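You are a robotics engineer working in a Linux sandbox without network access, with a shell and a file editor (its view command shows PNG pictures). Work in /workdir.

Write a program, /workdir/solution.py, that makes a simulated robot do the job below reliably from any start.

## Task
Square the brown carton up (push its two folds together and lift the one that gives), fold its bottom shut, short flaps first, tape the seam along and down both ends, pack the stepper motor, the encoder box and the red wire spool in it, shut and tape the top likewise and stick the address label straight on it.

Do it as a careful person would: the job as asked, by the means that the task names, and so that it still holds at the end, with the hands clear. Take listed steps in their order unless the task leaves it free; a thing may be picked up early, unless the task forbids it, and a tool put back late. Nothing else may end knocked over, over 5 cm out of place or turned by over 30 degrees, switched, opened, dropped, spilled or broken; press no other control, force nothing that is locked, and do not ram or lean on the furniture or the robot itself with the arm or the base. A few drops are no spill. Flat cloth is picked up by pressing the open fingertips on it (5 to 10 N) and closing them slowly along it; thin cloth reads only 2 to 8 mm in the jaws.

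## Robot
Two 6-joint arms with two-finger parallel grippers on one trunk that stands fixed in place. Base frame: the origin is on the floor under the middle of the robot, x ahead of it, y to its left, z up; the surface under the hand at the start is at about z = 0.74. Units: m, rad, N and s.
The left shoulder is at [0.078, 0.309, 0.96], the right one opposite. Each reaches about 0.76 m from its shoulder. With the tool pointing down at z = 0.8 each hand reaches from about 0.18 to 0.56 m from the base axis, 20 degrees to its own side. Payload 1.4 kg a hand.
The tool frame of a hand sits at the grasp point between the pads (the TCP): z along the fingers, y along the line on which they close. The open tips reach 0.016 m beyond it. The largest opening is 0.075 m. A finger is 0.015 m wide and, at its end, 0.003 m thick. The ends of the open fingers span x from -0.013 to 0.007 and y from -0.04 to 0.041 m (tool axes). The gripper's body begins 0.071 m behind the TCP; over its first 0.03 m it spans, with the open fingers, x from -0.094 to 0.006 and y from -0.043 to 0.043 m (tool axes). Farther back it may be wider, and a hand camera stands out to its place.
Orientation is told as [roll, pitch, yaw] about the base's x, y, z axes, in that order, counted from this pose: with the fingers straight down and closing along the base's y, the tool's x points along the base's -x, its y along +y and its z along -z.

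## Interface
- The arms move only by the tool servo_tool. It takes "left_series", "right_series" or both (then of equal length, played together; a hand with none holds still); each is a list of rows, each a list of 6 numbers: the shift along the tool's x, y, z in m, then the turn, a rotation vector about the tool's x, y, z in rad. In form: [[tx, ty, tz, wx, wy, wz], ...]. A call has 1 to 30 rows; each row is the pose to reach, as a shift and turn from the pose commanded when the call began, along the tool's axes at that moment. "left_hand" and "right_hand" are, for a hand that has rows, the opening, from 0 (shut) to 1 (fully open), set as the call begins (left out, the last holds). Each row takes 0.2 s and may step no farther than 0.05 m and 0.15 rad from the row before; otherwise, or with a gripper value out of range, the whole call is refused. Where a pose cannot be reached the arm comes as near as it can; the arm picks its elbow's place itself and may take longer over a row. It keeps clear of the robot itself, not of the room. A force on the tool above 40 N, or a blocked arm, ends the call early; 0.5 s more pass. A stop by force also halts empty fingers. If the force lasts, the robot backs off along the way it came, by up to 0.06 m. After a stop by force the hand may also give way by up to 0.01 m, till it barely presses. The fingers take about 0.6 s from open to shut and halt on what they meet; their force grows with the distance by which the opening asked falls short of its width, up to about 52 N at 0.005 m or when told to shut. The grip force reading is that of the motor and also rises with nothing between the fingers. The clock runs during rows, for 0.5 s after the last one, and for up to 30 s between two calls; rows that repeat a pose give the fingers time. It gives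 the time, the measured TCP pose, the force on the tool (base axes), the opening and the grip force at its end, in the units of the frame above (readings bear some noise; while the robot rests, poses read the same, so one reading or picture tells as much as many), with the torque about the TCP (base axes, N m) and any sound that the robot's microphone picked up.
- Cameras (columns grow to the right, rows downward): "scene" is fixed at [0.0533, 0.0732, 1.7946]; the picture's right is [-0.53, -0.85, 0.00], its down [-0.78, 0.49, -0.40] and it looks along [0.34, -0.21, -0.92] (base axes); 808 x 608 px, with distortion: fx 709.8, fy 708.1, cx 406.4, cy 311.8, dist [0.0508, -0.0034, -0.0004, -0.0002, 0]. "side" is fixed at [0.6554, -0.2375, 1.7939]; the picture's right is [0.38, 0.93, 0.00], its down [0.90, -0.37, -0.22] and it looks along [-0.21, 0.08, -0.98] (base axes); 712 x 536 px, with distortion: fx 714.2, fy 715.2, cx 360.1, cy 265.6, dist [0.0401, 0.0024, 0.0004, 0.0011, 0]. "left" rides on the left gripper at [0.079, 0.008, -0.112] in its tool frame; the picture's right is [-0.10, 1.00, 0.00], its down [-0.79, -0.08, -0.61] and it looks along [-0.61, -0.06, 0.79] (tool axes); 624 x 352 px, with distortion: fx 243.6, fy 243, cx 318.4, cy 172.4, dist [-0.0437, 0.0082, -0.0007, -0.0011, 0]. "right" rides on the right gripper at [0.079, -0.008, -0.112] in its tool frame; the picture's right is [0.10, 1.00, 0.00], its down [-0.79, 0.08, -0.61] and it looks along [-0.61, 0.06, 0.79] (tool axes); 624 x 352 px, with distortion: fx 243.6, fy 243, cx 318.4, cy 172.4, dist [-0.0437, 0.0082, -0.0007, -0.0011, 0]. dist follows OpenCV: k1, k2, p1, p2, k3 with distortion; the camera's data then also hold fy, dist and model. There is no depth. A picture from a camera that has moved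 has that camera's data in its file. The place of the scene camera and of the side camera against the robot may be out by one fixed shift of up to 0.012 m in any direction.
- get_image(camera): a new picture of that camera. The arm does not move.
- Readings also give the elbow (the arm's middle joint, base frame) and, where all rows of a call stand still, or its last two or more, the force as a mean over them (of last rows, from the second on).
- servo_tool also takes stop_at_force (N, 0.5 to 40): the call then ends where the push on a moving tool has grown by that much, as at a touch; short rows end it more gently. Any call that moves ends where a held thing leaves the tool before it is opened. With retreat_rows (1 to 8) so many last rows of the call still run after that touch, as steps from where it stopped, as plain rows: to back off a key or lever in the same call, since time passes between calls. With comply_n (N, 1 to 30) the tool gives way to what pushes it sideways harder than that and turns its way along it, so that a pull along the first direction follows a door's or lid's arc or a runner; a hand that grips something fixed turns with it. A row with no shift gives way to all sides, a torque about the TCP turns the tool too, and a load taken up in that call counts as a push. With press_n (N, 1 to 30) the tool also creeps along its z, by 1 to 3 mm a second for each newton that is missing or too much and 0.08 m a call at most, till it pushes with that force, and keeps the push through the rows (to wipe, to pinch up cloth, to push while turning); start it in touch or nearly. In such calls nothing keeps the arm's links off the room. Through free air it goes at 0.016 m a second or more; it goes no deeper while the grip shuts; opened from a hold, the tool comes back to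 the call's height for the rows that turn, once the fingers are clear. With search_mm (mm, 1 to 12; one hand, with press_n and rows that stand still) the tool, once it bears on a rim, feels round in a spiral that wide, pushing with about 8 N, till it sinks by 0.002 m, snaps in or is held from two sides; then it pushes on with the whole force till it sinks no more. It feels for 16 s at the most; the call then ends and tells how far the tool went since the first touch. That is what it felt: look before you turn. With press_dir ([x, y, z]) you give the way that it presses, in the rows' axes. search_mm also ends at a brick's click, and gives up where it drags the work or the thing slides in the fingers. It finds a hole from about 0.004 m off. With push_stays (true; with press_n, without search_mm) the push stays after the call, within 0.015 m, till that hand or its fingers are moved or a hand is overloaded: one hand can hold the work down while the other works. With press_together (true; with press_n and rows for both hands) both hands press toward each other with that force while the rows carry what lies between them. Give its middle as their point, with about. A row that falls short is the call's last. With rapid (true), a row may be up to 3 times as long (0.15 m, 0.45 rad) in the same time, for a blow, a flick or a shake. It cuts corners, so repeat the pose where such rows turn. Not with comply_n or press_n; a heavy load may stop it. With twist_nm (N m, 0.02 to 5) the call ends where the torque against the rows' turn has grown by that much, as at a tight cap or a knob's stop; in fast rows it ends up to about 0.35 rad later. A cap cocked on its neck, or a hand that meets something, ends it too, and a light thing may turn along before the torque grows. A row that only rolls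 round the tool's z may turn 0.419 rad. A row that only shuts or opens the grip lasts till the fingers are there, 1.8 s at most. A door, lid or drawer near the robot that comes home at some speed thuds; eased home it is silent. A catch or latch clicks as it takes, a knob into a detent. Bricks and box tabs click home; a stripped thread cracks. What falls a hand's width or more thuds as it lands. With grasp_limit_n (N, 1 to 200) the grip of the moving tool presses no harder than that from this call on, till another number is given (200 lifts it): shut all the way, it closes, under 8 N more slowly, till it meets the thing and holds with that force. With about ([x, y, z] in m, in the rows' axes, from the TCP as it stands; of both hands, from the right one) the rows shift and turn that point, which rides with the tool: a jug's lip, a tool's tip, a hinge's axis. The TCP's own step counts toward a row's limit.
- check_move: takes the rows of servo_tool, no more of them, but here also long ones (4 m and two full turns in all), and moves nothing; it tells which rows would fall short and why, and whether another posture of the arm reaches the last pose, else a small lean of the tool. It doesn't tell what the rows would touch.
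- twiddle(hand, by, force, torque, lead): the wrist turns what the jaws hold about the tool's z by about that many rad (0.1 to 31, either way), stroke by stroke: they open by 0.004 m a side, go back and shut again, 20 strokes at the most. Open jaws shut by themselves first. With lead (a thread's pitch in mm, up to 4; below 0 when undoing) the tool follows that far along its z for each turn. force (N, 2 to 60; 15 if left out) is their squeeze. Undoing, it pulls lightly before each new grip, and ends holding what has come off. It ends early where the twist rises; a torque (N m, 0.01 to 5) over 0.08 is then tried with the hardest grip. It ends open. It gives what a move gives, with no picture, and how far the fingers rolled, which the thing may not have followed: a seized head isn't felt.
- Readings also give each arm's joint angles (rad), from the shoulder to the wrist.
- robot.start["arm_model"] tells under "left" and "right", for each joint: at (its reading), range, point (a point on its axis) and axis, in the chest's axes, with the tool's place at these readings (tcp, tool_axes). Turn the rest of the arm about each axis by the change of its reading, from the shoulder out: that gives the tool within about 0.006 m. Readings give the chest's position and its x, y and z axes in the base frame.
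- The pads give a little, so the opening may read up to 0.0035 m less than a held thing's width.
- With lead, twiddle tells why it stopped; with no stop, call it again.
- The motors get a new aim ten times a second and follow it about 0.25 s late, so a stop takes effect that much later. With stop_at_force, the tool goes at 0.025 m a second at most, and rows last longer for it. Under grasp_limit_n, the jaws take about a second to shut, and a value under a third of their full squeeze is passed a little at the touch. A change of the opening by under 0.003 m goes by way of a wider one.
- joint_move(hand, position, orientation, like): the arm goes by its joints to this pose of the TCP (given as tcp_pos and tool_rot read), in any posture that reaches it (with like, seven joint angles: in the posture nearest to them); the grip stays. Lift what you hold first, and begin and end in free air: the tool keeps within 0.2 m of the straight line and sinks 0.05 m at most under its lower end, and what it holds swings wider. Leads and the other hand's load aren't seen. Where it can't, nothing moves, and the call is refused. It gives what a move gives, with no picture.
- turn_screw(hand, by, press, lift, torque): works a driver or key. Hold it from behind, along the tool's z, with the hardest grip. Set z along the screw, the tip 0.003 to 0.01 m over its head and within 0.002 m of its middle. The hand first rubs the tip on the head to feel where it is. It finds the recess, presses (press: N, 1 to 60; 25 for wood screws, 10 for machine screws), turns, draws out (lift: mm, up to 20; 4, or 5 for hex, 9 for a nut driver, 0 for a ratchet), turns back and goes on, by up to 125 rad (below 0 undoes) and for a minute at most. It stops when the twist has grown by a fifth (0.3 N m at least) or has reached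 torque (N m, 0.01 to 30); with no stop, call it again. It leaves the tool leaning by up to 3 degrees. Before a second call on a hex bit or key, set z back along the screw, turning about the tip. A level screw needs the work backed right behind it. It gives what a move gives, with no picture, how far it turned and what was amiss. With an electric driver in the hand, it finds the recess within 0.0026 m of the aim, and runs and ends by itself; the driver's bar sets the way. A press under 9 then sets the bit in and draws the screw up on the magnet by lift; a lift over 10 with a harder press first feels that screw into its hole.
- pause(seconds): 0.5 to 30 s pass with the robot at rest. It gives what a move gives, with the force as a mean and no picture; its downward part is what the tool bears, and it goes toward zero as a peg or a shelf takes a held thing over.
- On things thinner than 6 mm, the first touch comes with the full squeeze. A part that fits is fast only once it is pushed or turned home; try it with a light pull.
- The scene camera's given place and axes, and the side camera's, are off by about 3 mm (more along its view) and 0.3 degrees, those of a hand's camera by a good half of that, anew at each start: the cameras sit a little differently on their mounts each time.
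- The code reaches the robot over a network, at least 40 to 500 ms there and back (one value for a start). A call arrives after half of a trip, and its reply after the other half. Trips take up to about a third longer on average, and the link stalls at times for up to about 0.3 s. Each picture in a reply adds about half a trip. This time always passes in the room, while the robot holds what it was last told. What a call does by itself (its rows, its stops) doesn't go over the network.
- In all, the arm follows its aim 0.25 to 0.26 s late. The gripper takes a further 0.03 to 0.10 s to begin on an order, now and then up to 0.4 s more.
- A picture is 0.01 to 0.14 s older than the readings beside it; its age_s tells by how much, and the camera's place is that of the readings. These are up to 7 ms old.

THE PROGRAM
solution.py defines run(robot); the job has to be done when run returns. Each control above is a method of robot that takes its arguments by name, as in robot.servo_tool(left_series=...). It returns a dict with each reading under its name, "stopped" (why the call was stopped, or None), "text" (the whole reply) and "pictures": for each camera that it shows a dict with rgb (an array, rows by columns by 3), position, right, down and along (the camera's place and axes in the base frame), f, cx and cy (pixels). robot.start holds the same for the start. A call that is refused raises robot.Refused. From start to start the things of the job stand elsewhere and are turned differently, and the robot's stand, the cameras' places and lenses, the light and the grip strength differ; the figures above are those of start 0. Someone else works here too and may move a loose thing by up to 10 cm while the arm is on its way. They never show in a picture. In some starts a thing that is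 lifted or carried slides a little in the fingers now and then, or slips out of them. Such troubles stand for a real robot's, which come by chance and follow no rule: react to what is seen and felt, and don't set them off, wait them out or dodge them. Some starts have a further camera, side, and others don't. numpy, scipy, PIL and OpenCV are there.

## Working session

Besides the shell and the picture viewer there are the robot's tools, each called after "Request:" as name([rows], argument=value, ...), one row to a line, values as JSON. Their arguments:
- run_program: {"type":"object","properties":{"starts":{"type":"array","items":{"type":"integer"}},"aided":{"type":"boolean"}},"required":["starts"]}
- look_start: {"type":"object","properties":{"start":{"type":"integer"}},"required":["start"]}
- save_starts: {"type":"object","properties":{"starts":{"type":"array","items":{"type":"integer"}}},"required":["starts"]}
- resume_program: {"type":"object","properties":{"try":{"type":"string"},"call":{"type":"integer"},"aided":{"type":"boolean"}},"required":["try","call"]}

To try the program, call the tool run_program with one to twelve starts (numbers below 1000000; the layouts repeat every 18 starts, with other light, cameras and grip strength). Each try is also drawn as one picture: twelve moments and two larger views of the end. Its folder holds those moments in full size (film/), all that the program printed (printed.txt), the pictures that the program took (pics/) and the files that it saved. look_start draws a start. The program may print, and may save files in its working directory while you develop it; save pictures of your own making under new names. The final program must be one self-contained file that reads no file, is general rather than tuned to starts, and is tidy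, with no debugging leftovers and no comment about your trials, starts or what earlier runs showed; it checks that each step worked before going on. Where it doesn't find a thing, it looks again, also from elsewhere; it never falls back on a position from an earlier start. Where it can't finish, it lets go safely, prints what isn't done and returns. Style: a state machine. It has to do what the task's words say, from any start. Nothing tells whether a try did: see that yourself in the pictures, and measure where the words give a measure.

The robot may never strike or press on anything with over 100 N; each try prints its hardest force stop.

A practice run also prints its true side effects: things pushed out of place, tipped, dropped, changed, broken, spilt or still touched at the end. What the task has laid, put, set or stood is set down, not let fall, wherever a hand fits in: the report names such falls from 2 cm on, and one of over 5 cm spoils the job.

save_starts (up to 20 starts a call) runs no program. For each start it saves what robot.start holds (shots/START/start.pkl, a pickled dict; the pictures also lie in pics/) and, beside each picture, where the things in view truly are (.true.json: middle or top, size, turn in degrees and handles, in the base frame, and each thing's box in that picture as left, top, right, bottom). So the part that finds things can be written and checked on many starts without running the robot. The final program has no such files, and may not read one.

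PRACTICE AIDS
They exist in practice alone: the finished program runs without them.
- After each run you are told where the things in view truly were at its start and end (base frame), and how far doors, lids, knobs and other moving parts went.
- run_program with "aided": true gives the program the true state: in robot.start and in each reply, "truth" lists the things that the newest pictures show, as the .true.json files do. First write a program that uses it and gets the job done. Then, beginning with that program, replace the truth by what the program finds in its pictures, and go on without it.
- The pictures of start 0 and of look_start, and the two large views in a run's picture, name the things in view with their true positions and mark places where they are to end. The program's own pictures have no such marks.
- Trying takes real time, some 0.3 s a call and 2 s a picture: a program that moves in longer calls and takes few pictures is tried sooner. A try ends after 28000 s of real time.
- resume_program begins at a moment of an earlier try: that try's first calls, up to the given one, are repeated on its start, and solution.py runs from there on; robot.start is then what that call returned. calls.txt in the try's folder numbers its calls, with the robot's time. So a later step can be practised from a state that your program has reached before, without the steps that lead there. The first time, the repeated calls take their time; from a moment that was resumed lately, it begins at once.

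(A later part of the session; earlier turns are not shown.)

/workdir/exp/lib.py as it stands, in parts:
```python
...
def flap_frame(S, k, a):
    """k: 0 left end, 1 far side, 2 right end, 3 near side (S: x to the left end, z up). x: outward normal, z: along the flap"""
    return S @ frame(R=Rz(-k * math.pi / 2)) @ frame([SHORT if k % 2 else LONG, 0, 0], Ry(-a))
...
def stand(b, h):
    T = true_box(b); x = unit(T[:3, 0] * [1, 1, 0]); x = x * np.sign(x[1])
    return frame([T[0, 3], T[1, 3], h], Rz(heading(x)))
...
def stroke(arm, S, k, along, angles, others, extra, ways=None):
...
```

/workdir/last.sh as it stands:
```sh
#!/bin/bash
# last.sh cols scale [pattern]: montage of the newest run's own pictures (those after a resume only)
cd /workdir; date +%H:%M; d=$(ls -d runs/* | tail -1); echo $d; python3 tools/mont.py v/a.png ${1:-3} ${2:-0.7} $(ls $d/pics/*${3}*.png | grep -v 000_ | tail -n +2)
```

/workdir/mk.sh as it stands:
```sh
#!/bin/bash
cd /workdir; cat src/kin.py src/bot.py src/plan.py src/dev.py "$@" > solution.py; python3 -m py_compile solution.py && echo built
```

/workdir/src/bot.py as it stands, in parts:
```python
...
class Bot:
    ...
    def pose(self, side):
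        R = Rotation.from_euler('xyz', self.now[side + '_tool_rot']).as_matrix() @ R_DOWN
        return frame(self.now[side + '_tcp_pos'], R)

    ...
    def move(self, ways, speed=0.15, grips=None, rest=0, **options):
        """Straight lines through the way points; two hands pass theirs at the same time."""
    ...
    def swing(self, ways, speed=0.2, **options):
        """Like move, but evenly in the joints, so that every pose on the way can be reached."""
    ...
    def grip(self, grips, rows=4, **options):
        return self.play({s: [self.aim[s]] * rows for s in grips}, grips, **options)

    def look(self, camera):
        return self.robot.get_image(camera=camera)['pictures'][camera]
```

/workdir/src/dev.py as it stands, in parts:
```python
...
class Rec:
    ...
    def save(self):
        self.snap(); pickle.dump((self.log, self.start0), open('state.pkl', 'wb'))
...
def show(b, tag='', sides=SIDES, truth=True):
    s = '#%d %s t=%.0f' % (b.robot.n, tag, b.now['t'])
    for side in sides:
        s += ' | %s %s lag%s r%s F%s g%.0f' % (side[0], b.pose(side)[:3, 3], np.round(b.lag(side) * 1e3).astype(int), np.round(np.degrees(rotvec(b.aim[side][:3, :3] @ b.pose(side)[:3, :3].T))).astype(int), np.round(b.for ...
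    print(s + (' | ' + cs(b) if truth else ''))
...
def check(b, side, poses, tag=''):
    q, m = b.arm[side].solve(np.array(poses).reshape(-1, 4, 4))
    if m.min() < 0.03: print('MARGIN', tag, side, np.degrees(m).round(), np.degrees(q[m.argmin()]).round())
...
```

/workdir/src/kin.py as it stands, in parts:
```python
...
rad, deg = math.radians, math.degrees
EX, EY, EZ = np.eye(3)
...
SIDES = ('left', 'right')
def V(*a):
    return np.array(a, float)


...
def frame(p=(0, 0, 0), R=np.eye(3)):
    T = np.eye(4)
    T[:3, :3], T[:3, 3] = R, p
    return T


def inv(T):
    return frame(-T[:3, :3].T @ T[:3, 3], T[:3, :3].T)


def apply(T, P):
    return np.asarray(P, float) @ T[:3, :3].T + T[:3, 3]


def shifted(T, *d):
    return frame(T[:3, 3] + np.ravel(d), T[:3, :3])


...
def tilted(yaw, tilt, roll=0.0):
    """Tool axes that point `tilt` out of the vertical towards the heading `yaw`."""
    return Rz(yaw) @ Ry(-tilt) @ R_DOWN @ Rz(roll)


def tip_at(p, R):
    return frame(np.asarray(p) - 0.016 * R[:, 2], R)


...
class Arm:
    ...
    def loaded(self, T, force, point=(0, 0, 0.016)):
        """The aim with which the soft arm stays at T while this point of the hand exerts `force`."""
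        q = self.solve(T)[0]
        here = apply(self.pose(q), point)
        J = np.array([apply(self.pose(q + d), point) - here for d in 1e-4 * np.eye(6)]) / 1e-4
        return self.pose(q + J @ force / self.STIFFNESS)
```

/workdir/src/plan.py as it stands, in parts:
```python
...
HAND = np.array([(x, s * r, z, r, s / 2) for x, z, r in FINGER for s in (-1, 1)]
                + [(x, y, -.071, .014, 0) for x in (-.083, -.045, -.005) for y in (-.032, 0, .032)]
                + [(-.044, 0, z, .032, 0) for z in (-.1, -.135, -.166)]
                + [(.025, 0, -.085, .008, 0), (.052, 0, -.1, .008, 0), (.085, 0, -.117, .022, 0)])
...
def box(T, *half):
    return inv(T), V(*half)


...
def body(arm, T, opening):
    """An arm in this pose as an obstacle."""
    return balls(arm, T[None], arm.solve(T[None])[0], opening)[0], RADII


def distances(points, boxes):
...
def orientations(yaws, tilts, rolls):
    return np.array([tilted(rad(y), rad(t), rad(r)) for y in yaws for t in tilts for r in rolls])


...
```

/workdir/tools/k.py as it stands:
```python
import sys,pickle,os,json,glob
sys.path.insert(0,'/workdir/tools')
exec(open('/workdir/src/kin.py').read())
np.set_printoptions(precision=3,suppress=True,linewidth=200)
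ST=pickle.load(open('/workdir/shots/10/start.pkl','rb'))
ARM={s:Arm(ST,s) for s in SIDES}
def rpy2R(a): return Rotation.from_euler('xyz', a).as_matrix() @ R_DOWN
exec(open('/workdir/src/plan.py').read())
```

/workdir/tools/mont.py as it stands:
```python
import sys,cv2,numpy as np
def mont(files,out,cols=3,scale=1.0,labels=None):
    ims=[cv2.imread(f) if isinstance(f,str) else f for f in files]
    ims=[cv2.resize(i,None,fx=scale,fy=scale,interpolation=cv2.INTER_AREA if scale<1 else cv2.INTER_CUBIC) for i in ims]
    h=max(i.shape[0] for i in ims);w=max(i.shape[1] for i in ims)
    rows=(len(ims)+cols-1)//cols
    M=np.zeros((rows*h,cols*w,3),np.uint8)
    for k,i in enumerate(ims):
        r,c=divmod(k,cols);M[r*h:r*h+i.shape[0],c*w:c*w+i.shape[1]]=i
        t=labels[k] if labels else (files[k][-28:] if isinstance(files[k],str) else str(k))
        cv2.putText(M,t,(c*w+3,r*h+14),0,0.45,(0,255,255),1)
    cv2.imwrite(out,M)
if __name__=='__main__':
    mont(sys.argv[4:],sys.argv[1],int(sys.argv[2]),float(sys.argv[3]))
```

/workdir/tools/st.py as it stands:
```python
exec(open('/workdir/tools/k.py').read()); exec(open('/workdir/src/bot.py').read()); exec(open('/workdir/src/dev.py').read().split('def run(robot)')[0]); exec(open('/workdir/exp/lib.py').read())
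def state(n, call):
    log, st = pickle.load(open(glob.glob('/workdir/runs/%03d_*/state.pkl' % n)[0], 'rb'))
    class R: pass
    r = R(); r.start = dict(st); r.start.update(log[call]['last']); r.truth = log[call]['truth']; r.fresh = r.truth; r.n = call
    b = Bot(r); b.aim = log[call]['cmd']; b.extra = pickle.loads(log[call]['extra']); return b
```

Request:
resume_program(try="011_start10", call=65, aided=true)

```text
start 10: the program ran to its end; ended at 145 s after 27 calls; force stops 0; side effects: spares carton is still touched; spares carton left bottom is still touched; spares carton front bottom is still touched; picture: runs/018_start10/film.png
truly, at the start (base frame, m): brown carton middle [0.45, -0.11, 0.742], turned -90.0 degrees; stepper motor middle [0.615, 0.005, 0.77], turned -65.0 degrees; brown carton inside top [0.41, -0.11, 0.823], turned -90.0 degrees; encoder box middle [0.308, 0.22, 0.762], turned 65.0 degrees; red wire spool middle [0.505, 0.165, 0.759], turned 92.0 degrees; address label middle [0.575, 0.145, 0.815], turned -90.0 degrees; brown carton left bottom flap middle [0.368, -0.08, 0.748], turned to 0.0 degrees (shut 90.0, open 0.0); brown carton front bottom flap middle [0.364, -0.11, 0.742], turned to 0.0 degrees (shut 90.0, open 0.0); brown carton left wall middle [0.45, -0.08, 0.748], turned to 2.0 degrees (shut 90.0, open 0.0); brown carton back bottom flap middle [0.364, -0.27, 0.751], turned to 0.0 degrees (shut 90.0, open 0.0); brown carton right bottom flap middle [0.368, -0.3, 0.745], turned to -0.0 degrees (shut 90.0, open 0.0); brown carton back wall middle [0.45, -0.27, 0.751], turned to 178.0 degrees (shut 90.0, open 0.0); brown carton left top flap middle [0.532, -0.08, 0.748], turned to 0.0 degrees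 (shut 90.0, open 0.0); brown carton front top flap middle [0.536, -0.11, 0.742], turned to 0.0 degrees (shut 90.0, open 0.0); brown carton right wall middle [0.45, -0.3, 0.745], turned to 2.0 degrees (shut 90.0, open 0.0); brown carton back top flap middle [0.536, -0.27, 0.751], turned to 0.0 degrees (shut 90.0, open 0.0)
truly, at the end (base frame, m): brown carton middle [0.372, -0.096, 0.866], turned -115.0 degrees; stepper motor middle [0.625, 0.011, 0.77], turned -80.0 degrees; brown carton inside top [0.446, -0.13, 0.906], turned -115.0 degrees; encoder box middle [0.308, 0.22, 0.762], turned 65.0 degrees; red wire spool middle [0.505, 0.165, 0.759], turned 92.0 degrees; address label middle [0.576, 0.145, 0.815], turned -90.0 degrees; brown carton left bottom flap middle [0.474, -0.067, 0.903], turned to 97.7 degrees (shut 90.0, open 0.0); brown carton front bottom flap middle [0.401, -0.11, 0.936], turned to 53.3 degrees (shut 90.0, open 0.0); brown carton left wall middle [0.492, -0.031, 0.866], turned to 88.4 degrees (shut 90.0, open 0.0); brown carton back bottom flap middle [0.506, -0.163, 0.95], turned to 19.5 degrees (shut 90.0, open 0.0); brown carton right bottom flap middle [0.416, -0.197, 0.911], turned to 86.5 degrees (shut 90.0, open 0.0); brown carton back wall middle [0.518, -0.169, 0.867], turned to 91.6 degrees (shut 90.0, open 0.0); brown carton left top flap middle [0.492, -0.032, 0.784], turned to 1.2 degrees (shut 90.0, open 0.0); brown carton front top flap middle [0.372, -0.096, 0.78], turned to -0.2 degrees (shut 90.0, open 0.0); brown carton right wall middle [0.398, -0.234, 0.866], turned to 88.4 degrees (shut 90.0, open 0.0); brown carton back top flap middle [0.518, -0.168, 0.78], turned to 1.2 degrees (shut 90.0, open 0.0)
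truly, parts that move: brown carton left bottom flap turns from 90 (shut) to 0 (open) degrees: 0 at the start, 0 to 118.5 on the way, 97.7 at the end; brown carton front bottom flap turns from 90 (shut) to 0 (open) degrees: 0 at the start, 0 to 90.3 on the way, 53.3 at the end; brown carton left wall turns from 90 (shut) to 0 (open) degrees: 2 at the start, 2 to 88.8 on the way, 88.4 at the end; brown carton back bottom flap turns from 90 (shut) to 0 (open) degrees: 0 at the start, 0 to 43 on the way, 19.5 at the end; brown carton right bottom flap turns from 90 (shut) to 0 (open) degrees: -0 at the start, -0 to 117.4 on the way, 86.5 at the end; brown carton back wall turns from 90 (shut) to 0 (open) degrees: 178 at the start, 91.2 to 178 on the way, 91.6 at the end; brown carton left top flap turns from 90 (shut) to 0 (open) degrees: 0 at the start, 0 to 1.2 on the way, 1.2 at the end; brown carton front top flap turns from 90 (shut) to 0 (open) degrees: 0 at the start, -1.8 to 5.5 on the way, -0.2 at the end
lb:118 lt:1 rb:109 rt:0 rw:87 
#71 claw 90 t=114 | r [ 0.438 -0.224  0.931] lag[  0 -21 -50] r[-10   2  -1] F[-1  1 11] g39 | C[0.394, -0.125, 0.866] y-99 t90 bb:0 bt:3 fb:66 lb:118 lt:1 rb:104 rt:0 rw:87 
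#73 left over t=117 | l [ 0.451 -0.103  0.974] lag[-2 -1 -2] r[0 0 0] F[-8  6 -2] g0 | C[0.395, -0.125, 0.866] y-99 t90 bb:0 bt:3 fb:67 ft:-1 lb:94 rb:106 rt:0 rw:87 
#74 left on t=119 | l [ 0.454 -0.105  0.952] lag[-12  14 -33] r[5 4 1] F[1 0 5] g0 | C[0.395, -0.125, 0.866] y-99 t90 bb:0 fb:72 ft:-1 lb:89 lt:1 rb:106 rt:0 rw:88 
#75 open t=120 | r [ 0.44  -0.218  0.951] lag[ 6 -7 -7] r[-4 -2 -1] F[0 1 1] g65 | C[0.395, -0.125, 0.866] y-99 t90 bb:0 fb:72 ft:-1 lb:89 lt:1 rb:93 rt:0 rw:88 
#76 out t=122 | r [ 0.433 -0.303  0.945] lag[ 0 -2 -2] r[0 0 0] F[-4  4  0] g65 | C[0.395, -0.125, 0.866] y-99 t90 bb:0 fb:72 ft:-1 lb:89 lt:1 rb:88 rt:0 rw:88 
#78 flat t=124 | l [ 0.452 -0.104  0.93 ] lag[-30  39 -78] r[13 10  2] F[ 3 -1 15] g0 | C[0.392, -0.125, 0.866] y-99 t90 bb:0 fb:90 ft:0 lb:90 lt:1 rb:90 rt:0 rw:88 
stroke 1 0.95 (29 40 -20)(29 29 -20)(45 29 0)(45 29 0)(59 29 20)(59 29 20)(59 29 20)
#81 far40 t=131 | r [ 0.534 -0.2    0.989] lag[-27   2 -15] r[0 7 0] F[ 6 -1  2] g0 | C[0.389, -0.124, 0.866] y-99 t90 bb:11 bt:-1 fb:90 ft:2 lb:90 lt:1 rb:90 rw:88 
#82 far flat t=134 | l [ 0.446 -0.103  0.93 ] lag[-24  39 -78] r[13  8  2] F[ 2  0 15] g0 | r [ 0.515 -0.201  0.945] lag[-54  -5 -47] r[-2 16  0] F[-2  0  8] g0 | C[0.385, -0.124, 0.866] y-99 t90 bb:43 bt:-3 fb:90 ft:5 lb:90 lt:1 rb:90 rw:88 
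MARGIN tip left [2.] [-38.  51.  29.  68.  34.  43.]
#84 left up t=136 | C[0.357, -0.1, 0.866] y-110 t90 bb:27 bt:-2 fb:52 ft:1 lb:88 rb:86 rt:0 rw:88 
#85 free t=138 | C[0.348, -0.093, 0.866] y-112 t90 bb:20 bt:-1 fb:51 ft:1 lb:88 lt:1 rb:86 rw:88 
MARGIN tip left [-7.] [-36.  60.  14.  86.  41.  60.]
#88 both t=141 | l [ 0.438 -0.075  0.954] lag[ 3 -2 -1] r[ 0 -1  0] F[ 9 -6  4] g75 | C[0.357, -0.094, 0.866] y-113 t90 bb:20 bt:1 fb:55 ft:0 lb:88 lt:1 rb:86 rw:88 
#89 both t=142 | l [ 0.43  -0.068  0.93 ] lag[  4   5 -25] r[3 0 0] F[ 1 -1  6] g75 | C[0.373, -0.097, 0.866] y-115 t90 bb:19 bt:2 fb:54 ft:-1 lb:92 lt:1 rb:86 rw:88 
#90 both t=144 | l [ 0.429 -0.065  0.926] lag[  0  13 -41] r[6 1 0] F[ 7 -3 12] g75 | C[0.373, -0.096, 0.866] y-115 t90 bb:19 bt:2 fb:53 ft:0 lb:96 lt:1 rb:86 rw:88 
#91 both t=145 | l [ 0.428 -0.065  0.924] lag[ -4  23 -58] r[9 3 0] F[ 0 -1 14] g75 | C[0.372, -0.096, 0.866] y-115 t90 bb:19 bt:1 fb:53 ft:0 lb:97 lt:1 rb:86 rw:88 
real 76 s
```

```bash
cd /workdir; ./last.sh 3 0.6
```

```text
17:08
runs/018_start10
```

View /workdir/v/a.png

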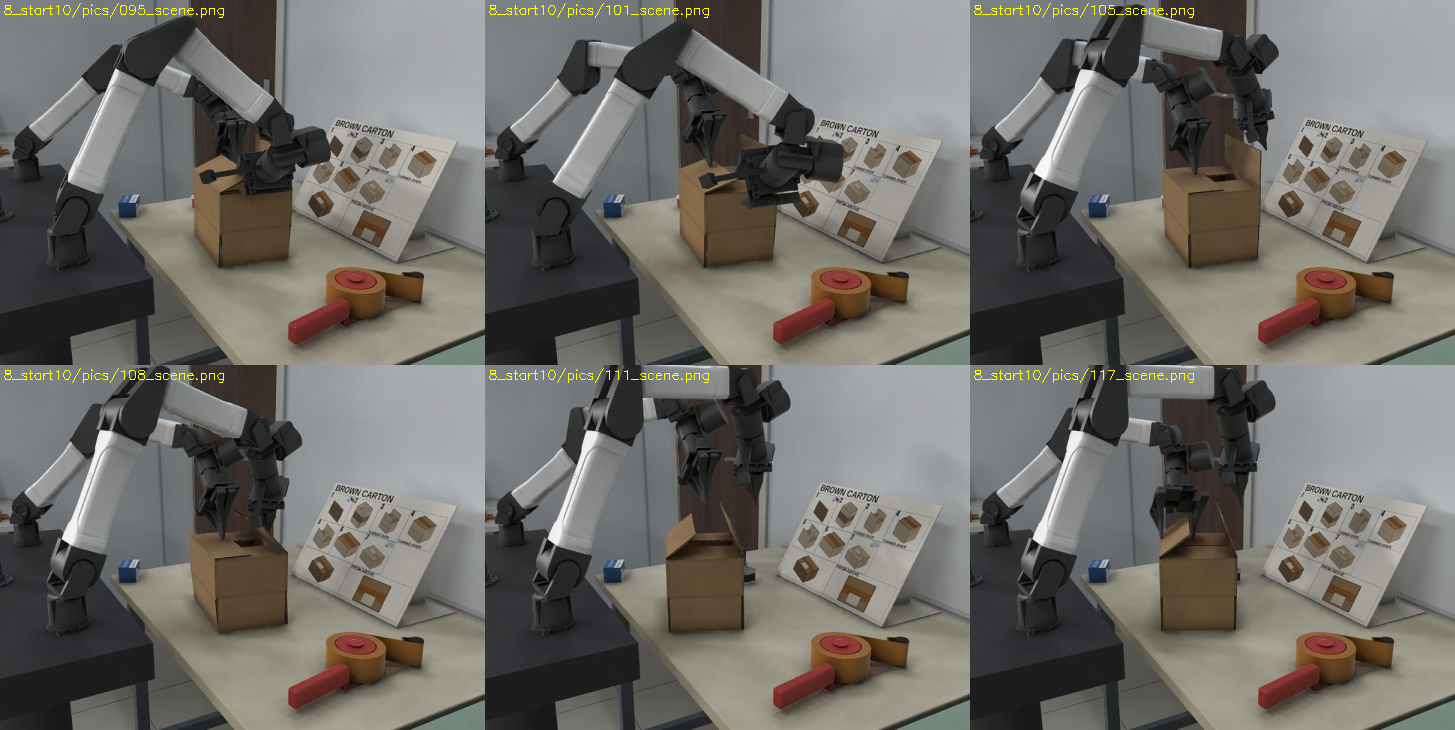

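```bash
cd /workdir
cat > exp/e18.py <<'E'
FROM=(18,78)
def main(b):
    S = stand(b, 0.911)
    def tip(x, y, z, f=0, psi=0, t=48):
        T = tip_at(apply(S, [x, y, z]), S[:3, :3] @ tilted(math.pi + rad(15), rad(t), -rad(psi)))
        T = b.arm['left'].loaded(T, V(0, 0, -f)); check(b, 'left', [T], 'tip'); return T
    an = (0, 20, 40, 60, 80, 90)
    PR = stroke(b.arm['right'], S, 1, -0.045, an, [1.57, 0, 1.57, 1.57], [body(b.arm['left'], b.pose('left'), 0)])
    LR = [b.arm['right'].loaded(T, -flap_frame(S, 1, rad(a))[:3, 0] * f) for T, a, f in zip(PR[1:], an, (3, 6, 6, 6, 7, 11))]
    b.swing({'right': [shifted(b.aim['right'], 0, 0, 0.1), shifted(PR[0], 0, -0.03, 0.05), PR[0]]}, grips={'right': 0})
    for T, a in zip(LR, an):
        b.move({'right': T}, 0.1); show(b, 'far %d' % a, ['right'])
    b.look('scene'); S = stand(b, 0.911)
    b.move({'left': [tip(.02, .025, .006), tip(.03, .02, .03)]}, 0.15); show(b, 'left up', ['left'])
    b.move({'left': tip(.03, 0, .03)}, 0.1, grips={'left': .075}, rest=2); show(b, 'left open', ['left'])
    b.move({'left': [tip(.03, 0, .01), tip(.03, 0, .008, 13)]}, 0.1, rest=1); show(b, 'both', ['left'])
    b.move({'right': [PR[-1], shifted(PR[-1], 0, -0.02, 0.04), shifted(PR[-1], -0.03, -0.15, 0.06)]}, 0.15, rest=1); show(b, 'free', ['left'])
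    b.look('scene'); b.look('left')
    b.move({'left': [tip(.03, 0, .01), tip(.04, 0, .08)]}, 0.1, rest=1); show(b, 'released', ['left'])
    b.look('left')
    for f in (0, 6, 10, 14):
        b.move({'left': tip(.03, 0, .035 if f == 0 else .015, f)}, 0.1, rest=1); show(b, 'both', ['left'])
    b.look('scene')
E
./mk.sh exp/lib.py exp/e18.py
```

```text
built
```

Request:
resume_program(try="018_start10", call=78, aided=true)

```text
start 10: the program ran to its end; ended at 152 s after 21 calls; force stops 0; side effects: spares carton left bottom is still touched; spares carton front bottom is still touched; picture: runs/019_start10/film.png
truly, at the start (base frame, m): brown carton middle [0.45, -0.11, 0.742], turned -90.0 degrees; stepper motor middle [0.615, 0.005, 0.77], turned -65.0 degrees; brown carton inside top [0.41, -0.11, 0.823], turned -90.0 degrees; encoder box middle [0.308, 0.22, 0.762], turned 65.0 degrees; red wire spool middle [0.505, 0.165, 0.759], turned 92.0 degrees; address label middle [0.575, 0.145, 0.815], turned -90.0 degrees; brown carton left bottom flap middle [0.368, -0.08, 0.748], turned to 0.0 degrees (shut 90.0, open 0.0); brown carton front bottom flap middle [0.364, -0.11, 0.742], turned to 0.0 degrees (shut 90.0, open 0.0); brown carton left wall middle [0.45, -0.08, 0.748], turned to 2.0 degrees (shut 90.0, open 0.0); brown carton back bottom flap middle [0.364, -0.27, 0.751], turned to 0.0 degrees (shut 90.0, open 0.0); brown carton right bottom flap middle [0.368, -0.3, 0.745], turned to -0.0 degrees (shut 90.0, open 0.0); brown carton back wall middle [0.45, -0.27, 0.751], turned to 178.0 degrees (shut 90.0, open 0.0); brown carton left top flap middle [0.532, -0.08, 0.748], turned to 0.0 degrees (shut 90.0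, open 0.0); brown carton front top flap middle [0.536, -0.11, 0.742], turned to 0.0 degrees (shut 90.0, open 0.0); brown carton right wall middle [0.45, -0.3, 0.745], turned to 2.0 degrees (shut 90.0, open 0.0); brown carton back top flap middle [0.536, -0.27, 0.751], turned to 0.0 degrees (shut 90.0, open 0.0)
truly, at the end (base frame, m): brown carton middle [0.368, -0.1, 0.866], turned -115.0 degrees; stepper motor middle [0.625, 0.011, 0.77], turned -80.0 degrees; brown carton inside top [0.441, -0.136, 0.906], turned -115.0 degrees; encoder box middle [0.308, 0.22, 0.762], turned 65.0 degrees; red wire spool middle [0.505, 0.165, 0.759], turned 92.0 degrees; address label middle [0.576, 0.145, 0.815], turned -90.0 degrees; brown carton left bottom flap middle [0.474, -0.07, 0.907], turned to 90.7 degrees (shut 90.0, open 0.0); brown carton front bottom flap middle [0.404, -0.118, 0.912], turned to 90.3 degrees (shut 90.0, open 0.0); brown carton left wall middle [0.491, -0.033, 0.866], turned to 91.5 degrees (shut 90.0, open 0.0); brown carton back bottom flap middle [0.507, -0.162, 0.951], turned to 16.1 degrees (shut 90.0, open 0.0); brown carton back wall middle [0.517, -0.167, 0.866], turned to 88.5 degrees (shut 90.0, open 0.0); brown carton right bottom flap middle [0.411, -0.197, 0.908], turned to 90.0 degrees (shut 90.0, open 0.0); brown carton left top flap middle [0.49, -0.033, 0.784], turned to 1.1 degrees (shut 90.0, open 0.0); brown carton right wall middle [0.395, -0.235, 0.866], turned to 91.5 degrees (shut 90.0, open 0.0); brown carton front top flap middle [0.372, -0.103, 0.78], turned to 6.5 degrees (shut 90.0, open 0.0); brown carton back top flap middle [0.517, -0.167, 0.78], turned to 0.3 degrees (shut 90.0, open 0.0)
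truly, parts that move: brown carton left bottom flap turns from 90 (shut) to 0 (open) degrees: 0 at the start, 0 to 118.5 on the way, 90.7 at the end; brown carton front bottom flap turns from 90 (shut) to 0 (open) degrees: 0 at the start, 0 to 90.3 on the way, 90.3 at the end; brown carton left wall turns from 90 (shut) to 0 (open) degrees: 2 at the start, 2 to 91.9 on the way, 91.5 at the end; brown carton back bottom flap turns from 90 (shut) to 0 (open) degrees: 0 at the start, 0 to 35.8 on the way, 16.1 at the end; brown carton right bottom flap turns from 90 (shut) to 0 (open) degrees: -0 at the start, -0 to 117.4 on the way, 90 at the end; brown carton back wall turns from 90 (shut) to 0 (open) degrees: 178 at the start, 88.1 to 178 on the way, 88.5 at the end; brown carton left top flap turns from 90 (shut) to 0 (open) degrees: 0 at the start, 0 to 1.2 on the way, 1.1 at the end; brown carton front top flap turns from 90 (shut) to 0 (open) degrees: 0 at the start, -2.1 to 10.4 on the way, 6.5 at the end
0.988] lag[-12   3  -8] r[0 4 0] F[-8 -4 -4] g0 | C[0.392, -0.126, 0.866] y-100 t90 bb:5 bt:0 fb:90 ft:1 lb:90 lt:1 rb:90 rw:89 
#81 far 20 t=132 | r [ 0.518 -0.2    0.984] lag[-35   3 -19] r[ 0 10  0] F[-2 -2  2] g0 | C[0.386, -0.125, 0.866] y-100 t90 bb:20 bt:-3 fb:90 ft:5 lb:90 lt:1 rb:90 rw:89 
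#82 far 40 t=133 | r [ 0.507 -0.198  0.979] lag[-41   1 -28] r[-1 11  0] F[11  0  8] g0 | C[0.386, -0.125, 0.866] y-100 t90 bb:29 bt:-3 fb:90 ft:5 lb:90 lt:1 rb:90 rw:89 
#83 far 60 t=134 | r [ 0.508 -0.2    0.969] lag[-44   0 -31] r[-1 13  0] F[-1  0  4] g0 | C[0.385, -0.125, 0.866] y-100 t90 bb:33 bt:-4 fb:90 ft:6 lb:90 lt:1 rb:90 rw:89 
#84 far 80 t=135 | r [ 0.514 -0.2    0.954] lag[-52  -3 -37] r[-2 14  0] F[ 2 -1  5] g0 | C[0.383, -0.125, 0.866] y-100 t90 bb:34 bt:-5 fb:90 ft:7 lb:90 lt:1 rb:90 rw:89 
#85 far 90 t=136 | r [ 0.517 -0.203  0.94 ] lag[-58  -5 -46] r[-2 16  0] F[8 0 9] g0 | C[0.379, -0.124, 0.865] y-100 t90 bb:35 bt:-8 fb:90 ft:10 lb:90 lt:1 rb:90 rw:89 
#87 left up t=138 | l [ 0.436 -0.103  0.955] lag[ 7  9 -3] r[ 2 -1  2] F[-2  0 -1] g0 | C[0.356, -0.105, 0.866] y-110 t90 bb:28 bt:-2 fb:75 lb:88 lt:1 rb:88 rt:0 rw:89 
#88 left open t=139 | l [ 0.453 -0.103  0.963] lag[ 10   6 -12] r[ 2 -1  1] F[-6  3  0] g75 | C[0.364, -0.102, 0.866] y-114 t90 bb:27 bt:-2 fb:59 lb:87 lt:1 rb:88 rt:0 rw:91 
#89 both t=141 | l [ 0.45  -0.097  0.931] lag[-20  41 -84] r[13  9  3] F[-1  0 15] g74 | C[0.366, -0.102, 0.866] y-115 t90 bb:27 bt:-1 fb:87 ft:1 lb:89 lt:1 rb:89 rw:91 
#90 free t=143 | l [ 0.448 -0.097  0.927] lag[-19  41 -80] r[13  8  2] F[-1  0 15] g75 | C[0.363, -0.1, 0.866] y-115 t90 bb:16 bt:-1 fb:90 ft:3 lb:91 lt:1 rb:90 rw:91 
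#93 released t=146 | l [ 0.462 -0.09   1.007] lag[ 4  2 -6] r[1 0 0] F[-3  2 -1] g75 | C[0.376, -0.105, 0.866] y-115 t90 bb:16 fb:52 ft:0 lb:86 lt:1 rb:88 rt:0 rw:91 
#95 both t=148 | l [ 0.468 -0.096  0.962] lag[-5 -2 -6] r[1 1 0] F[ 3 -1  2] g75 | C[0.376, -0.105, 0.866] y-115 t90 bb:16 bt:1 fb:61 ft:0 lb:87 lt:1 rb:88 rw:91 
#96 both t=149 | l [ 0.464 -0.094  0.934] lag[-14  14 -37] r[5 5 0] F[-1  0  4] g75 | C[0.369, -0.101, 0.866] y-115 t90 bb:16 bt:0 fb:88 ft:5 lb:89 lt:1 rb:89 rw:91 
#97 both t=150 | l [ 0.462 -0.092  0.93 ] lag[-23  26 -58] r[9 7 1] F[0 1 9] g75 | C[0.368, -0.101, 0.866] y-115 t90 bb:16 bt:0 fb:90 ft:6 lb:90 lt:1 rb:90 rw:91 
#98 both t=151 | l [ 0.461 -0.091  0.928] lag[-33  39 -79] r[13 10  1] F[ 1 -1 12] g75 | C[0.368, -0.1, 0.866] y-115 t90 bb:16 bt:0 fb:90 ft:6 lb:90 lt:1 rb:90 rw:91 
real 41 s
```

```bash
cd /workdir; ./last.sh 3 0.6
```

```text
17:12
runs/019_start10
```

View /workdir/v/a.png

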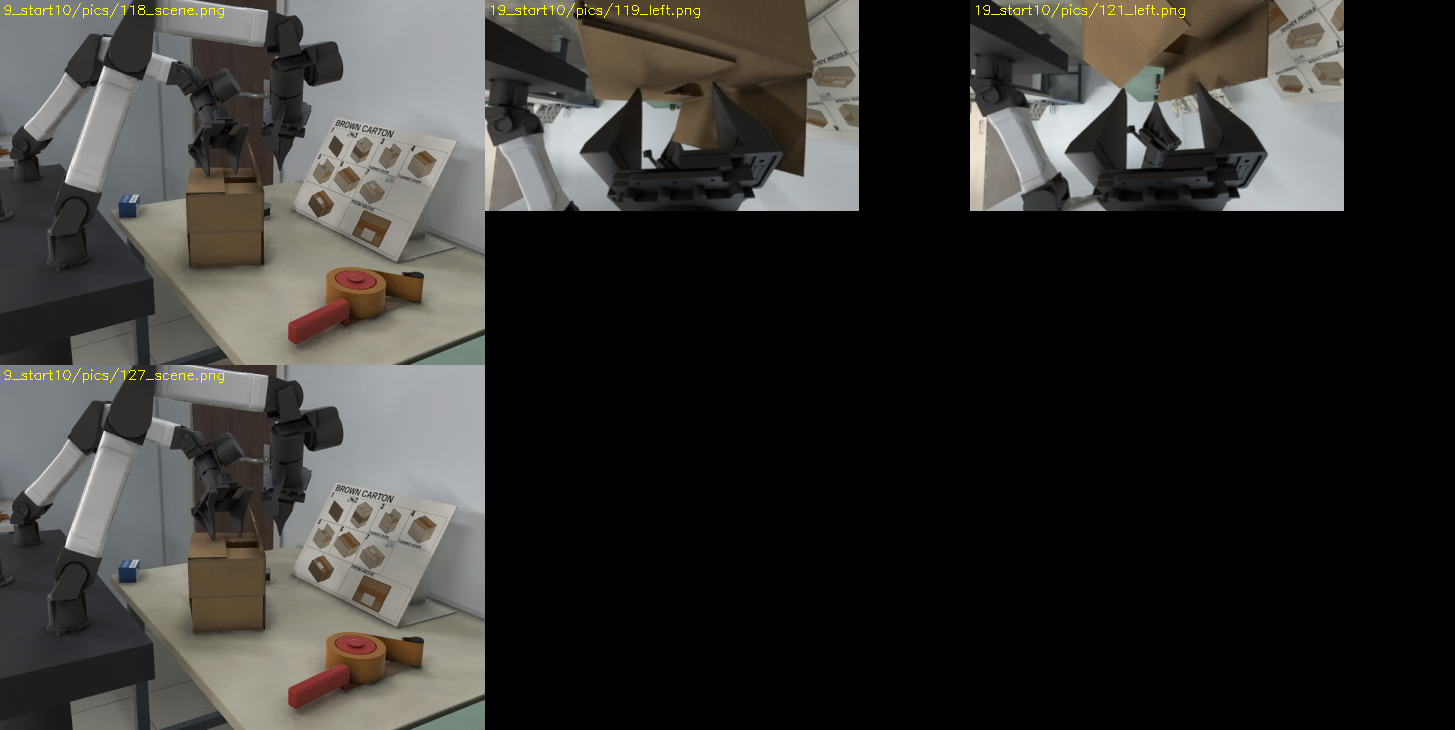

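```bash
cd /workdir; python3 - <<'E'
exec(open('/workdir/tools/st.py').read())
for n,c in ((18,81),(18,82),(19,81),(19,82),(19,83),(19,84),(19,85)):
    b=state(n,c); S=stand(b,.911); T=b.robot.truth
    F=flap_frame(S,1,rad(T['back bottom flap']['now']))
    o='%d %d bb %d '%(n,c,T['back bottom flap']['now'])
    for s in SIDES:
        P,r=body(b.arm[s],b.pose(s),0); d=distances(P,[box(F@frame([.002,0,.04]),.002,.11,.04)])-r
        o+=' | %s tip %s gap %.4f ball %d at %s'%(s[0],apply(inv(F),apply(b.pose(s),[0,0,.016])),d.min(),d.argmin(), apply(inv(F),P[d.argmin()]))
    print(o)
print(HAND[[16,17,18,19,20,21,22]])
E
python3 - <<'E'
from PIL import Image
a=Image.open('/workdir/runs/019_start10/pics/'+sorted(p for p in __import__('os').listdir('/workdir/runs/019_start10/pics') if 'scene.png' in p)[-3]).crop((250,130,550,400)).resize((900,810),Image.LANCZOS); a.save('/workdir/v/a.png')
E
```

```text
18 81 bb 11  | l tip [-0.1    0.021  0.029] gap 0.0500 ball 28 at [-0.064  0.083  0.088] | r tip [ 0.013 -0.043  0.063] gap -0.0034 ball 5 at [ 0.005 -0.05   0.078]
18 82 bb 43  | l tip [-0.071  0.021  0.077] gap 0.0138 ball 28 at [-0.008  0.083  0.107] | r tip [ 0.002 -0.046  0.026] gap -0.0048 ball 2 at [ 0.002 -0.052  0.026]
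19 81 bb 20  | l tip [-0.095  0.021  0.043] gap 0.0382 ball 28 at [-0.05   0.083  0.096] | r tip [ 0.006 -0.044  0.06 ] gap -0.0058 ball 5 at [ 0.002 -0.051  0.077]
19 82 bb 29  | l tip [-0.087  0.021  0.057] gap 0.0272 ball 28 at [-0.035  0.083  0.102] | r tip [ 0.004 -0.044  0.06 ] gap -0.0058 ball 5 at [ 0.002 -0.051  0.077]
19 83 bb 33  | l tip [-0.082  0.021  0.064] gap 0.0212 ball 28 at [-0.025  0.083  0.104] | r tip [ 0.004 -0.044  0.051] gap -0.0035 ball 5 at [ 0.004 -0.052  0.068]
19 84 bb 34  | l tip [-0.081  0.022  0.064] gap 0.0201 ball 28 at [-0.024  0.083  0.104] | r tip [ 0.003 -0.043  0.033] gap -0.0051 ball 5 at [ 0.003 -0.051  0.05 ]
19 85 bb 35  | l tip [-0.079  0.021  0.066] gap 0.0171 ball 28 at [-0.021  0.083  0.103] | r tip [ 0.003 -0.046  0.017] gap -0.0053 ball 5 at [ 0.003 -0.054  0.034]
[[-0.06  -0.008 -0.045  0.008 -0.5  ]
 [-0.06   0.008 -0.045  0.008  0.5  ]
 [-0.085 -0.008 -0.052  0.008 -0.5  ]
 [-0.085  0.008 -0.052  0.008  0.5  ]
 [-0.083 -0.032 -0.071  0.014  0.   ]
 [-0.083  0.    -0.071  0.014  0.   ]
 [-0.083  0.032 -0.071  0.014  0.   ]]
```

View /workdir/v/a.png

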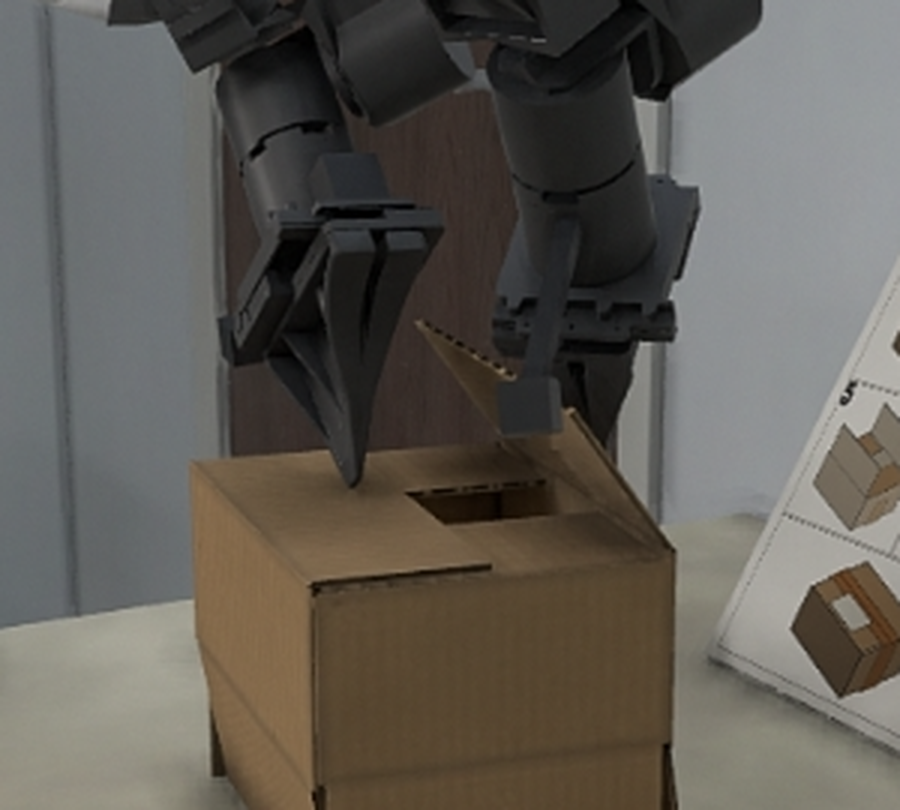

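```bash
cd /workdir; python3 - <<'E'
s=open('exp/e18.py').read()
s=s.replace("[body(b.arm['left'], b.pose('left'), 0)])","[body(b.arm['left'], b.pose('left'), 0)], orientations(range(-10, 31, 10), (55, 60), (-20, 0, 20)))")
s=s.replace("LR = [b.arm['right'].loaded(T, -flap_frame(S, 1, rad(a))[:3, 0] * f) for T, a, f in zip(PR[1:], an, (3, 6, 6, 6, 7, 11))]",
"LR = [b.arm['right'].loaded(T, (T[:3, 0] if a < 70 else -EZ) * f, (0, 0, -0.005)) for T, a, f in zip(PR[1:], an, (7, 7, 6, 6, 7, 10))]")
s=s.replace("shifted(PR[0], 0, -0.03, 0.05), PR[0]]}","shifted(PR[1], 0, -0.04, 0.05), shifted(PR[1], 0, 0, 0.03), PR[1]]}")
s=s.replace("""b.move({'left': [tip(.03, 0, .01), tip(.03, 0, .008, 13)]}, 0.1, rest=1); show(b, 'both', ['left'])""",
"""b.move({'left': [tip(.03, 0, .012), tip(.03, 0, .008, 10)]}, 0.1, rest=1); b.move({'left': tip(.03, 0, .008, 13)}, 0.1, grips={'left': .04}, rest=2); show(b, 'both', ['left'])""")
s=s.replace("""    for f in (0, 6, 10, 14):
        b.move({'left': tip(.03, 0, .035 if f == 0 else .015, f)}, 0.1, rest=1); show(b, 'both', ['left'])
""","""    b.grip({'left': .075})
    for f, g in ((0, .075), (8, .075), (11, .055), (13, .04)):
        b.move({'left': tip(.03, 0, .035 if f == 0 else .012, f)}, 0.1, grips={'left': g}, rest=1); show(b, 'both', ['left'])
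""")
open('exp/e19.py','w').write(s)
E
./mk.sh exp/lib.py exp/e19.py
```

```text
built
```

Request:
resume_program(try="018_start10", call=78, aided=true)

```text
start 10: the program ran to its end; ended at 154 s after 23 calls; force stops 0; side effects: spares carton back bottom is still touched; spares carton front bottom is still touched; picture: runs/020_start10/film.png
truly, at the start (base frame, m): brown carton middle [0.45, -0.11, 0.742], turned -90.0 degrees; stepper motor middle [0.615, 0.005, 0.77], turned -65.0 degrees; brown carton inside top [0.41, -0.11, 0.823], turned -90.0 degrees; encoder box middle [0.308, 0.22, 0.762], turned 65.0 degrees; red wire spool middle [0.505, 0.165, 0.759], turned 92.0 degrees; address label middle [0.575, 0.145, 0.815], turned -90.0 degrees; brown carton left bottom flap middle [0.368, -0.08, 0.748], turned to 0.0 degrees (shut 90.0, open 0.0); brown carton front bottom flap middle [0.364, -0.11, 0.742], turned to 0.0 degrees (shut 90.0, open 0.0); brown carton left wall middle [0.45, -0.08, 0.748], turned to 2.0 degrees (shut 90.0, open 0.0); brown carton back bottom flap middle [0.364, -0.27, 0.751], turned to 0.0 degrees (shut 90.0, open 0.0); brown carton right bottom flap middle [0.368, -0.3, 0.745], turned to -0.0 degrees (shut 90.0, open 0.0); brown carton back wall middle [0.45, -0.27, 0.751], turned to 178.0 degrees (shut 90.0, open 0.0); brown carton left top flap middle [0.532, -0.08, 0.748], turned to 0.0 degrees (shut 90.0, open 0.0); brown carton front top flap middle [0.536, -0.11, 0.742], turned to 0.0 degrees (shut 90.0, open 0.0); brown carton right wall middle [0.45, -0.3, 0.745], turned to 2.0 degrees (shut 90.0, open 0.0); brown carton back top flap middle [0.536, -0.27, 0.751], turned to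 0.0 degrees (shut 90.0, open 0.0)
truly, at the end (base frame, m): brown carton middle [0.391, -0.126, 0.866], turned -99.0 degrees; stepper motor middle [0.625, 0.011, 0.77], turned -80.0 degrees; brown carton inside top [0.472, -0.139, 0.906], turned -99.0 degrees; encoder box middle [0.308, 0.22, 0.762], turned 65.0 degrees; red wire spool middle [0.505, 0.165, 0.759], turned 92.0 degrees; address label middle [0.576, 0.145, 0.815], turned -90.0 degrees; brown carton left bottom flap middle [0.483, -0.07, 0.908], turned to 90.0 degrees (shut 90.0, open 0.0); brown carton front bottom flap middle [0.431, -0.133, 0.912], turned to 90.2 degrees (shut 90.0, open 0.0); brown carton back bottom flap middle [0.512, -0.148, 0.912], turned to 90.3 degrees (shut 90.0, open 0.0); brown carton left wall middle [0.49, -0.03, 0.866], turned to 89.2 degrees (shut 90.0, open 0.0); brown carton back wall middle [0.552, -0.155, 0.866], turned to 90.8 degrees (shut 90.0, open 0.0); brown carton right bottom flap middle [0.46, -0.211, 0.908], turned to 90.0 degrees (shut 90.0, open 0.0); brown carton right wall middle [0.454, -0.251, 0.866], turned to 89.2 degrees (shut 90.0, open 0.0); brown carton left top flap middle [0.49, -0.031, 0.784], turned to 1.1 degrees (shut 90.0, open 0.0); brown carton front top flap middle [0.392, -0.126, 0.78], turned to 1.3 degrees (shut 90.0, open 0.0); brown carton back top flap middle [0.552, -0.155, 0.78], turned to 0.4 degrees (shut 90.0, open 0.0)
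truly, parts that move: brown carton left bottom flap turns from 90 (shut) to 0 (open) degrees: 0 at the start, 0 to 90 on the way, 90 at the end; brown carton front bottom flap turns from 90 (shut) to 0 (open) degrees: 0 at the start, 0 to 90.3 on the way, 90.2 at the end; brown carton left wall turns from 90 (shut) to 0 (open) degrees: 2 at the start, 2 to 89.3 on the way, 89.2 at the end; brown carton back bottom flap turns from 90 (shut) to 0 (open) degrees: 0 at the start, -0.6 to 90.3 on the way, 90.3 at the end; brown carton right bottom flap turns from 90 (shut) to 0 (open) degrees: -0 at the start, -0 to 90 on the way, 90 at the end; brown carton back wall turns from 90 (shut) to 0 (open) degrees: 178 at the start, 90.7 to 178 on the way, 90.8 at the end; brown carton left top flap turns from 90 (shut) to 0 (open) degrees: 0 at the start, 0 to 1.2 on the way, 1.1 at the end; brown carton front top flap turns from 90 (shut) to 0 (open) degrees: 0 at the start, 0 to 4.1 on the way, 1.3 at the end
[-3 11 -3] F[5 2 8] g0 | C[0.392, -0.126, 0.866] y-100 t90 bb:0 bt:0 fb:90 ft:1 lb:90 lt:1 rb:90 rt:0 rw:89 
#81 far 20 t=131 | r [ 0.531 -0.209  0.99 ] lag[-39 -16 -53] r[-3 13 -2] F[7 2 8] g0 | C[0.389, -0.126, 0.866] y-100 t90 bb:13 bt:-1 fb:90 ft:3 lb:90 lt:1 rb:90 rt:0 rw:89 
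#82 far 40 t=132 | r [ 0.512 -0.205  0.984] lag[-39 -13 -54] r[-3 13 -2] F[8 2 6] g0 | C[0.388, -0.126, 0.866] y-100 t90 bb:26 bt:-2 fb:90 ft:4 lb:90 lt:1 rb:90 rt:0 rw:89 
#83 far 60 t=134 | r [ 0.491 -0.202  0.968] lag[-38  -6 -55] r[-2 13  0] F[0 0 7] g0 | C[0.39, -0.126, 0.866] y-100 t90 bb:46 bt:-1 fb:90 ft:3 lb:90 lt:1 rb:90 rt:0 rw:89 
#84 far 80 t=134 | r [ 0.476 -0.199  0.933] lag[-30  -4 -39] r[-2  9  0] F[ 1 -2  6] g0 | C[0.39, -0.126, 0.866] y-100 t90 bb:79 bt:0 fb:90 ft:2 lb:90 lt:1 rb:90 rt:0 rw:89 
#85 far 90 t=135 | r [ 0.469 -0.199  0.92 ] lag[-42  -8 -52] r[-2 13  0] F[-3  0  7] g0 | C[0.39, -0.126, 0.866] y-100 t90 bb:90 bt:0 fb:90 ft:2 lb:90 lt:1 rb:90 rt:0 rw:89 
#87 left up t=137 | l [ 0.451 -0.1    0.949] lag[4 3 2] r[0 0 1] F[-5  2 -3] g0 | C[0.39, -0.126, 0.866] y-100 t90 bb:90 bt:0 fb:81 ft:2 lb:90 rb:90 rt:0 rw:89 
#88 left open t=138 | l [ 0.474 -0.102  0.955] lag[ 1  2 -4] r[1 0 0] F[-2  2 -2] g75 | C[0.39, -0.126, 0.866] y-100 t90 bb:90 bt:0 fb:81 lb:90 lt:1 rb:90 rt:0 rw:89 
#90 both t=141 | l [ 0.474 -0.101  0.929] lag[-33  42 -83] r[13 12  2] F[ 0  0 13] g40 | C[0.391, -0.126, 0.866] y-100 t90 bb:90 fb:90 ft:1 lb:90 lt:1 rb:90 rt:0 rw:89 
#91 free t=144 | l [ 0.474 -0.101  0.93 ] lag[-34  42 -83] r[13 12  2] F[-1  1 13] g40 | C[0.391, -0.126, 0.866] y-100 t90 bb:90 bt:0 fb:90 ft:1 lb:90 lt:1 rb:90 rw:89 
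#94 released t=147 | l [ 0.473 -0.091  1.003] lag[ 3  1 -1] r[0 0 0] F[-5  2 -2] g40 | C[0.391, -0.126, 0.866] y-99 t90 bb:52 fb:52 ft:1 lb:87 lt:1 rb:87 rt:0 rw:89 
#97 both t=150 | l [ 0.478 -0.101  0.964] lag[-3  2 -7] r[1 1 0] F[ 4 -3  3] g75 | C[0.391, -0.126, 0.866] y-99 t90 bb:57 bt:0 fb:59 ft:1 lb:88 lt:1 rb:88 rt:0 rw:89 
#98 both t=152 | l [ 0.478 -0.1    0.937] lag[-22  24 -57] r[8 8 1] F[-1  1  8] g75 | C[0.39, -0.126, 0.866] y-99 t90 bb:83 bt:0 fb:84 ft:2 lb:89 lt:1 rb:89 rt:0 rw:89 
#99 both t=153 | l [ 0.476 -0.097  0.931] lag[-29  32 -69] r[11  9  2] F[-1  0 10] g55 | C[0.391, -0.126, 0.866] y-99 t90 bb:90 bt:0 fb:89 ft:1 lb:90 lt:1 rb:90 rt:0 rw:89 
#100 both t=154 | l [ 0.475 -0.097  0.93 ] lag[-34  38 -80] r[12 11  2] F[-2  1 12] g40 | C[0.391, -0.126, 0.866] y-99 t90 bb:90 bt:0 fb:90 ft:1 lb:90 lt:1 rb:90 rt:0 rw:89 
real 49 s
```

```bash
cd /workdir; ./last.sh 3 0.6; head -4 $(ls -d runs/* | tail -1)/printed.txt | cut -c1-200
```

```text
17:15
runs/020_start10
stroke 1 0.82 (29 54 -20)(29 54 -20)(19 54 -20)(19 54 -20)(29 54 0)(29 54 0)(29 54 0)
#80 far 0 t=130 | r [ 0.552 -0.212  0.992] lag[-28 -21 -51] r[-3 11 -3] F[5 2 8] g0 | C[0.392, -0.126, 0.866] y-100 t90 bb:0 bt:0 fb:90 ft:1 lb:90 lt:1 rb:90 rt:0 rw:89 
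#81 far 20 t=131 | r [ 0.531 -0.209  0.99 ] lag[-39 -16 -53] r[-3 13 -2] F[7 2 8] g0 | C[0.389, -0.126, 0.866] y-100 t90 bb:13 bt:-1 fb:90 ft:3 lb:90 lt:1 rb:90 rt:0 rw:89 
#82 far 40 t=132 | r [ 0.512 -0.205  0.984] lag[-39 -13 -54] r[-3 13 -2] F[8 2 6] g0 | C[0.388, -0.126, 0.866] y-100 t90 bb:26 bt:-2 fb:90 ft:4 lb:90 lt:1 rb:90 rt:0 rw:89 
```

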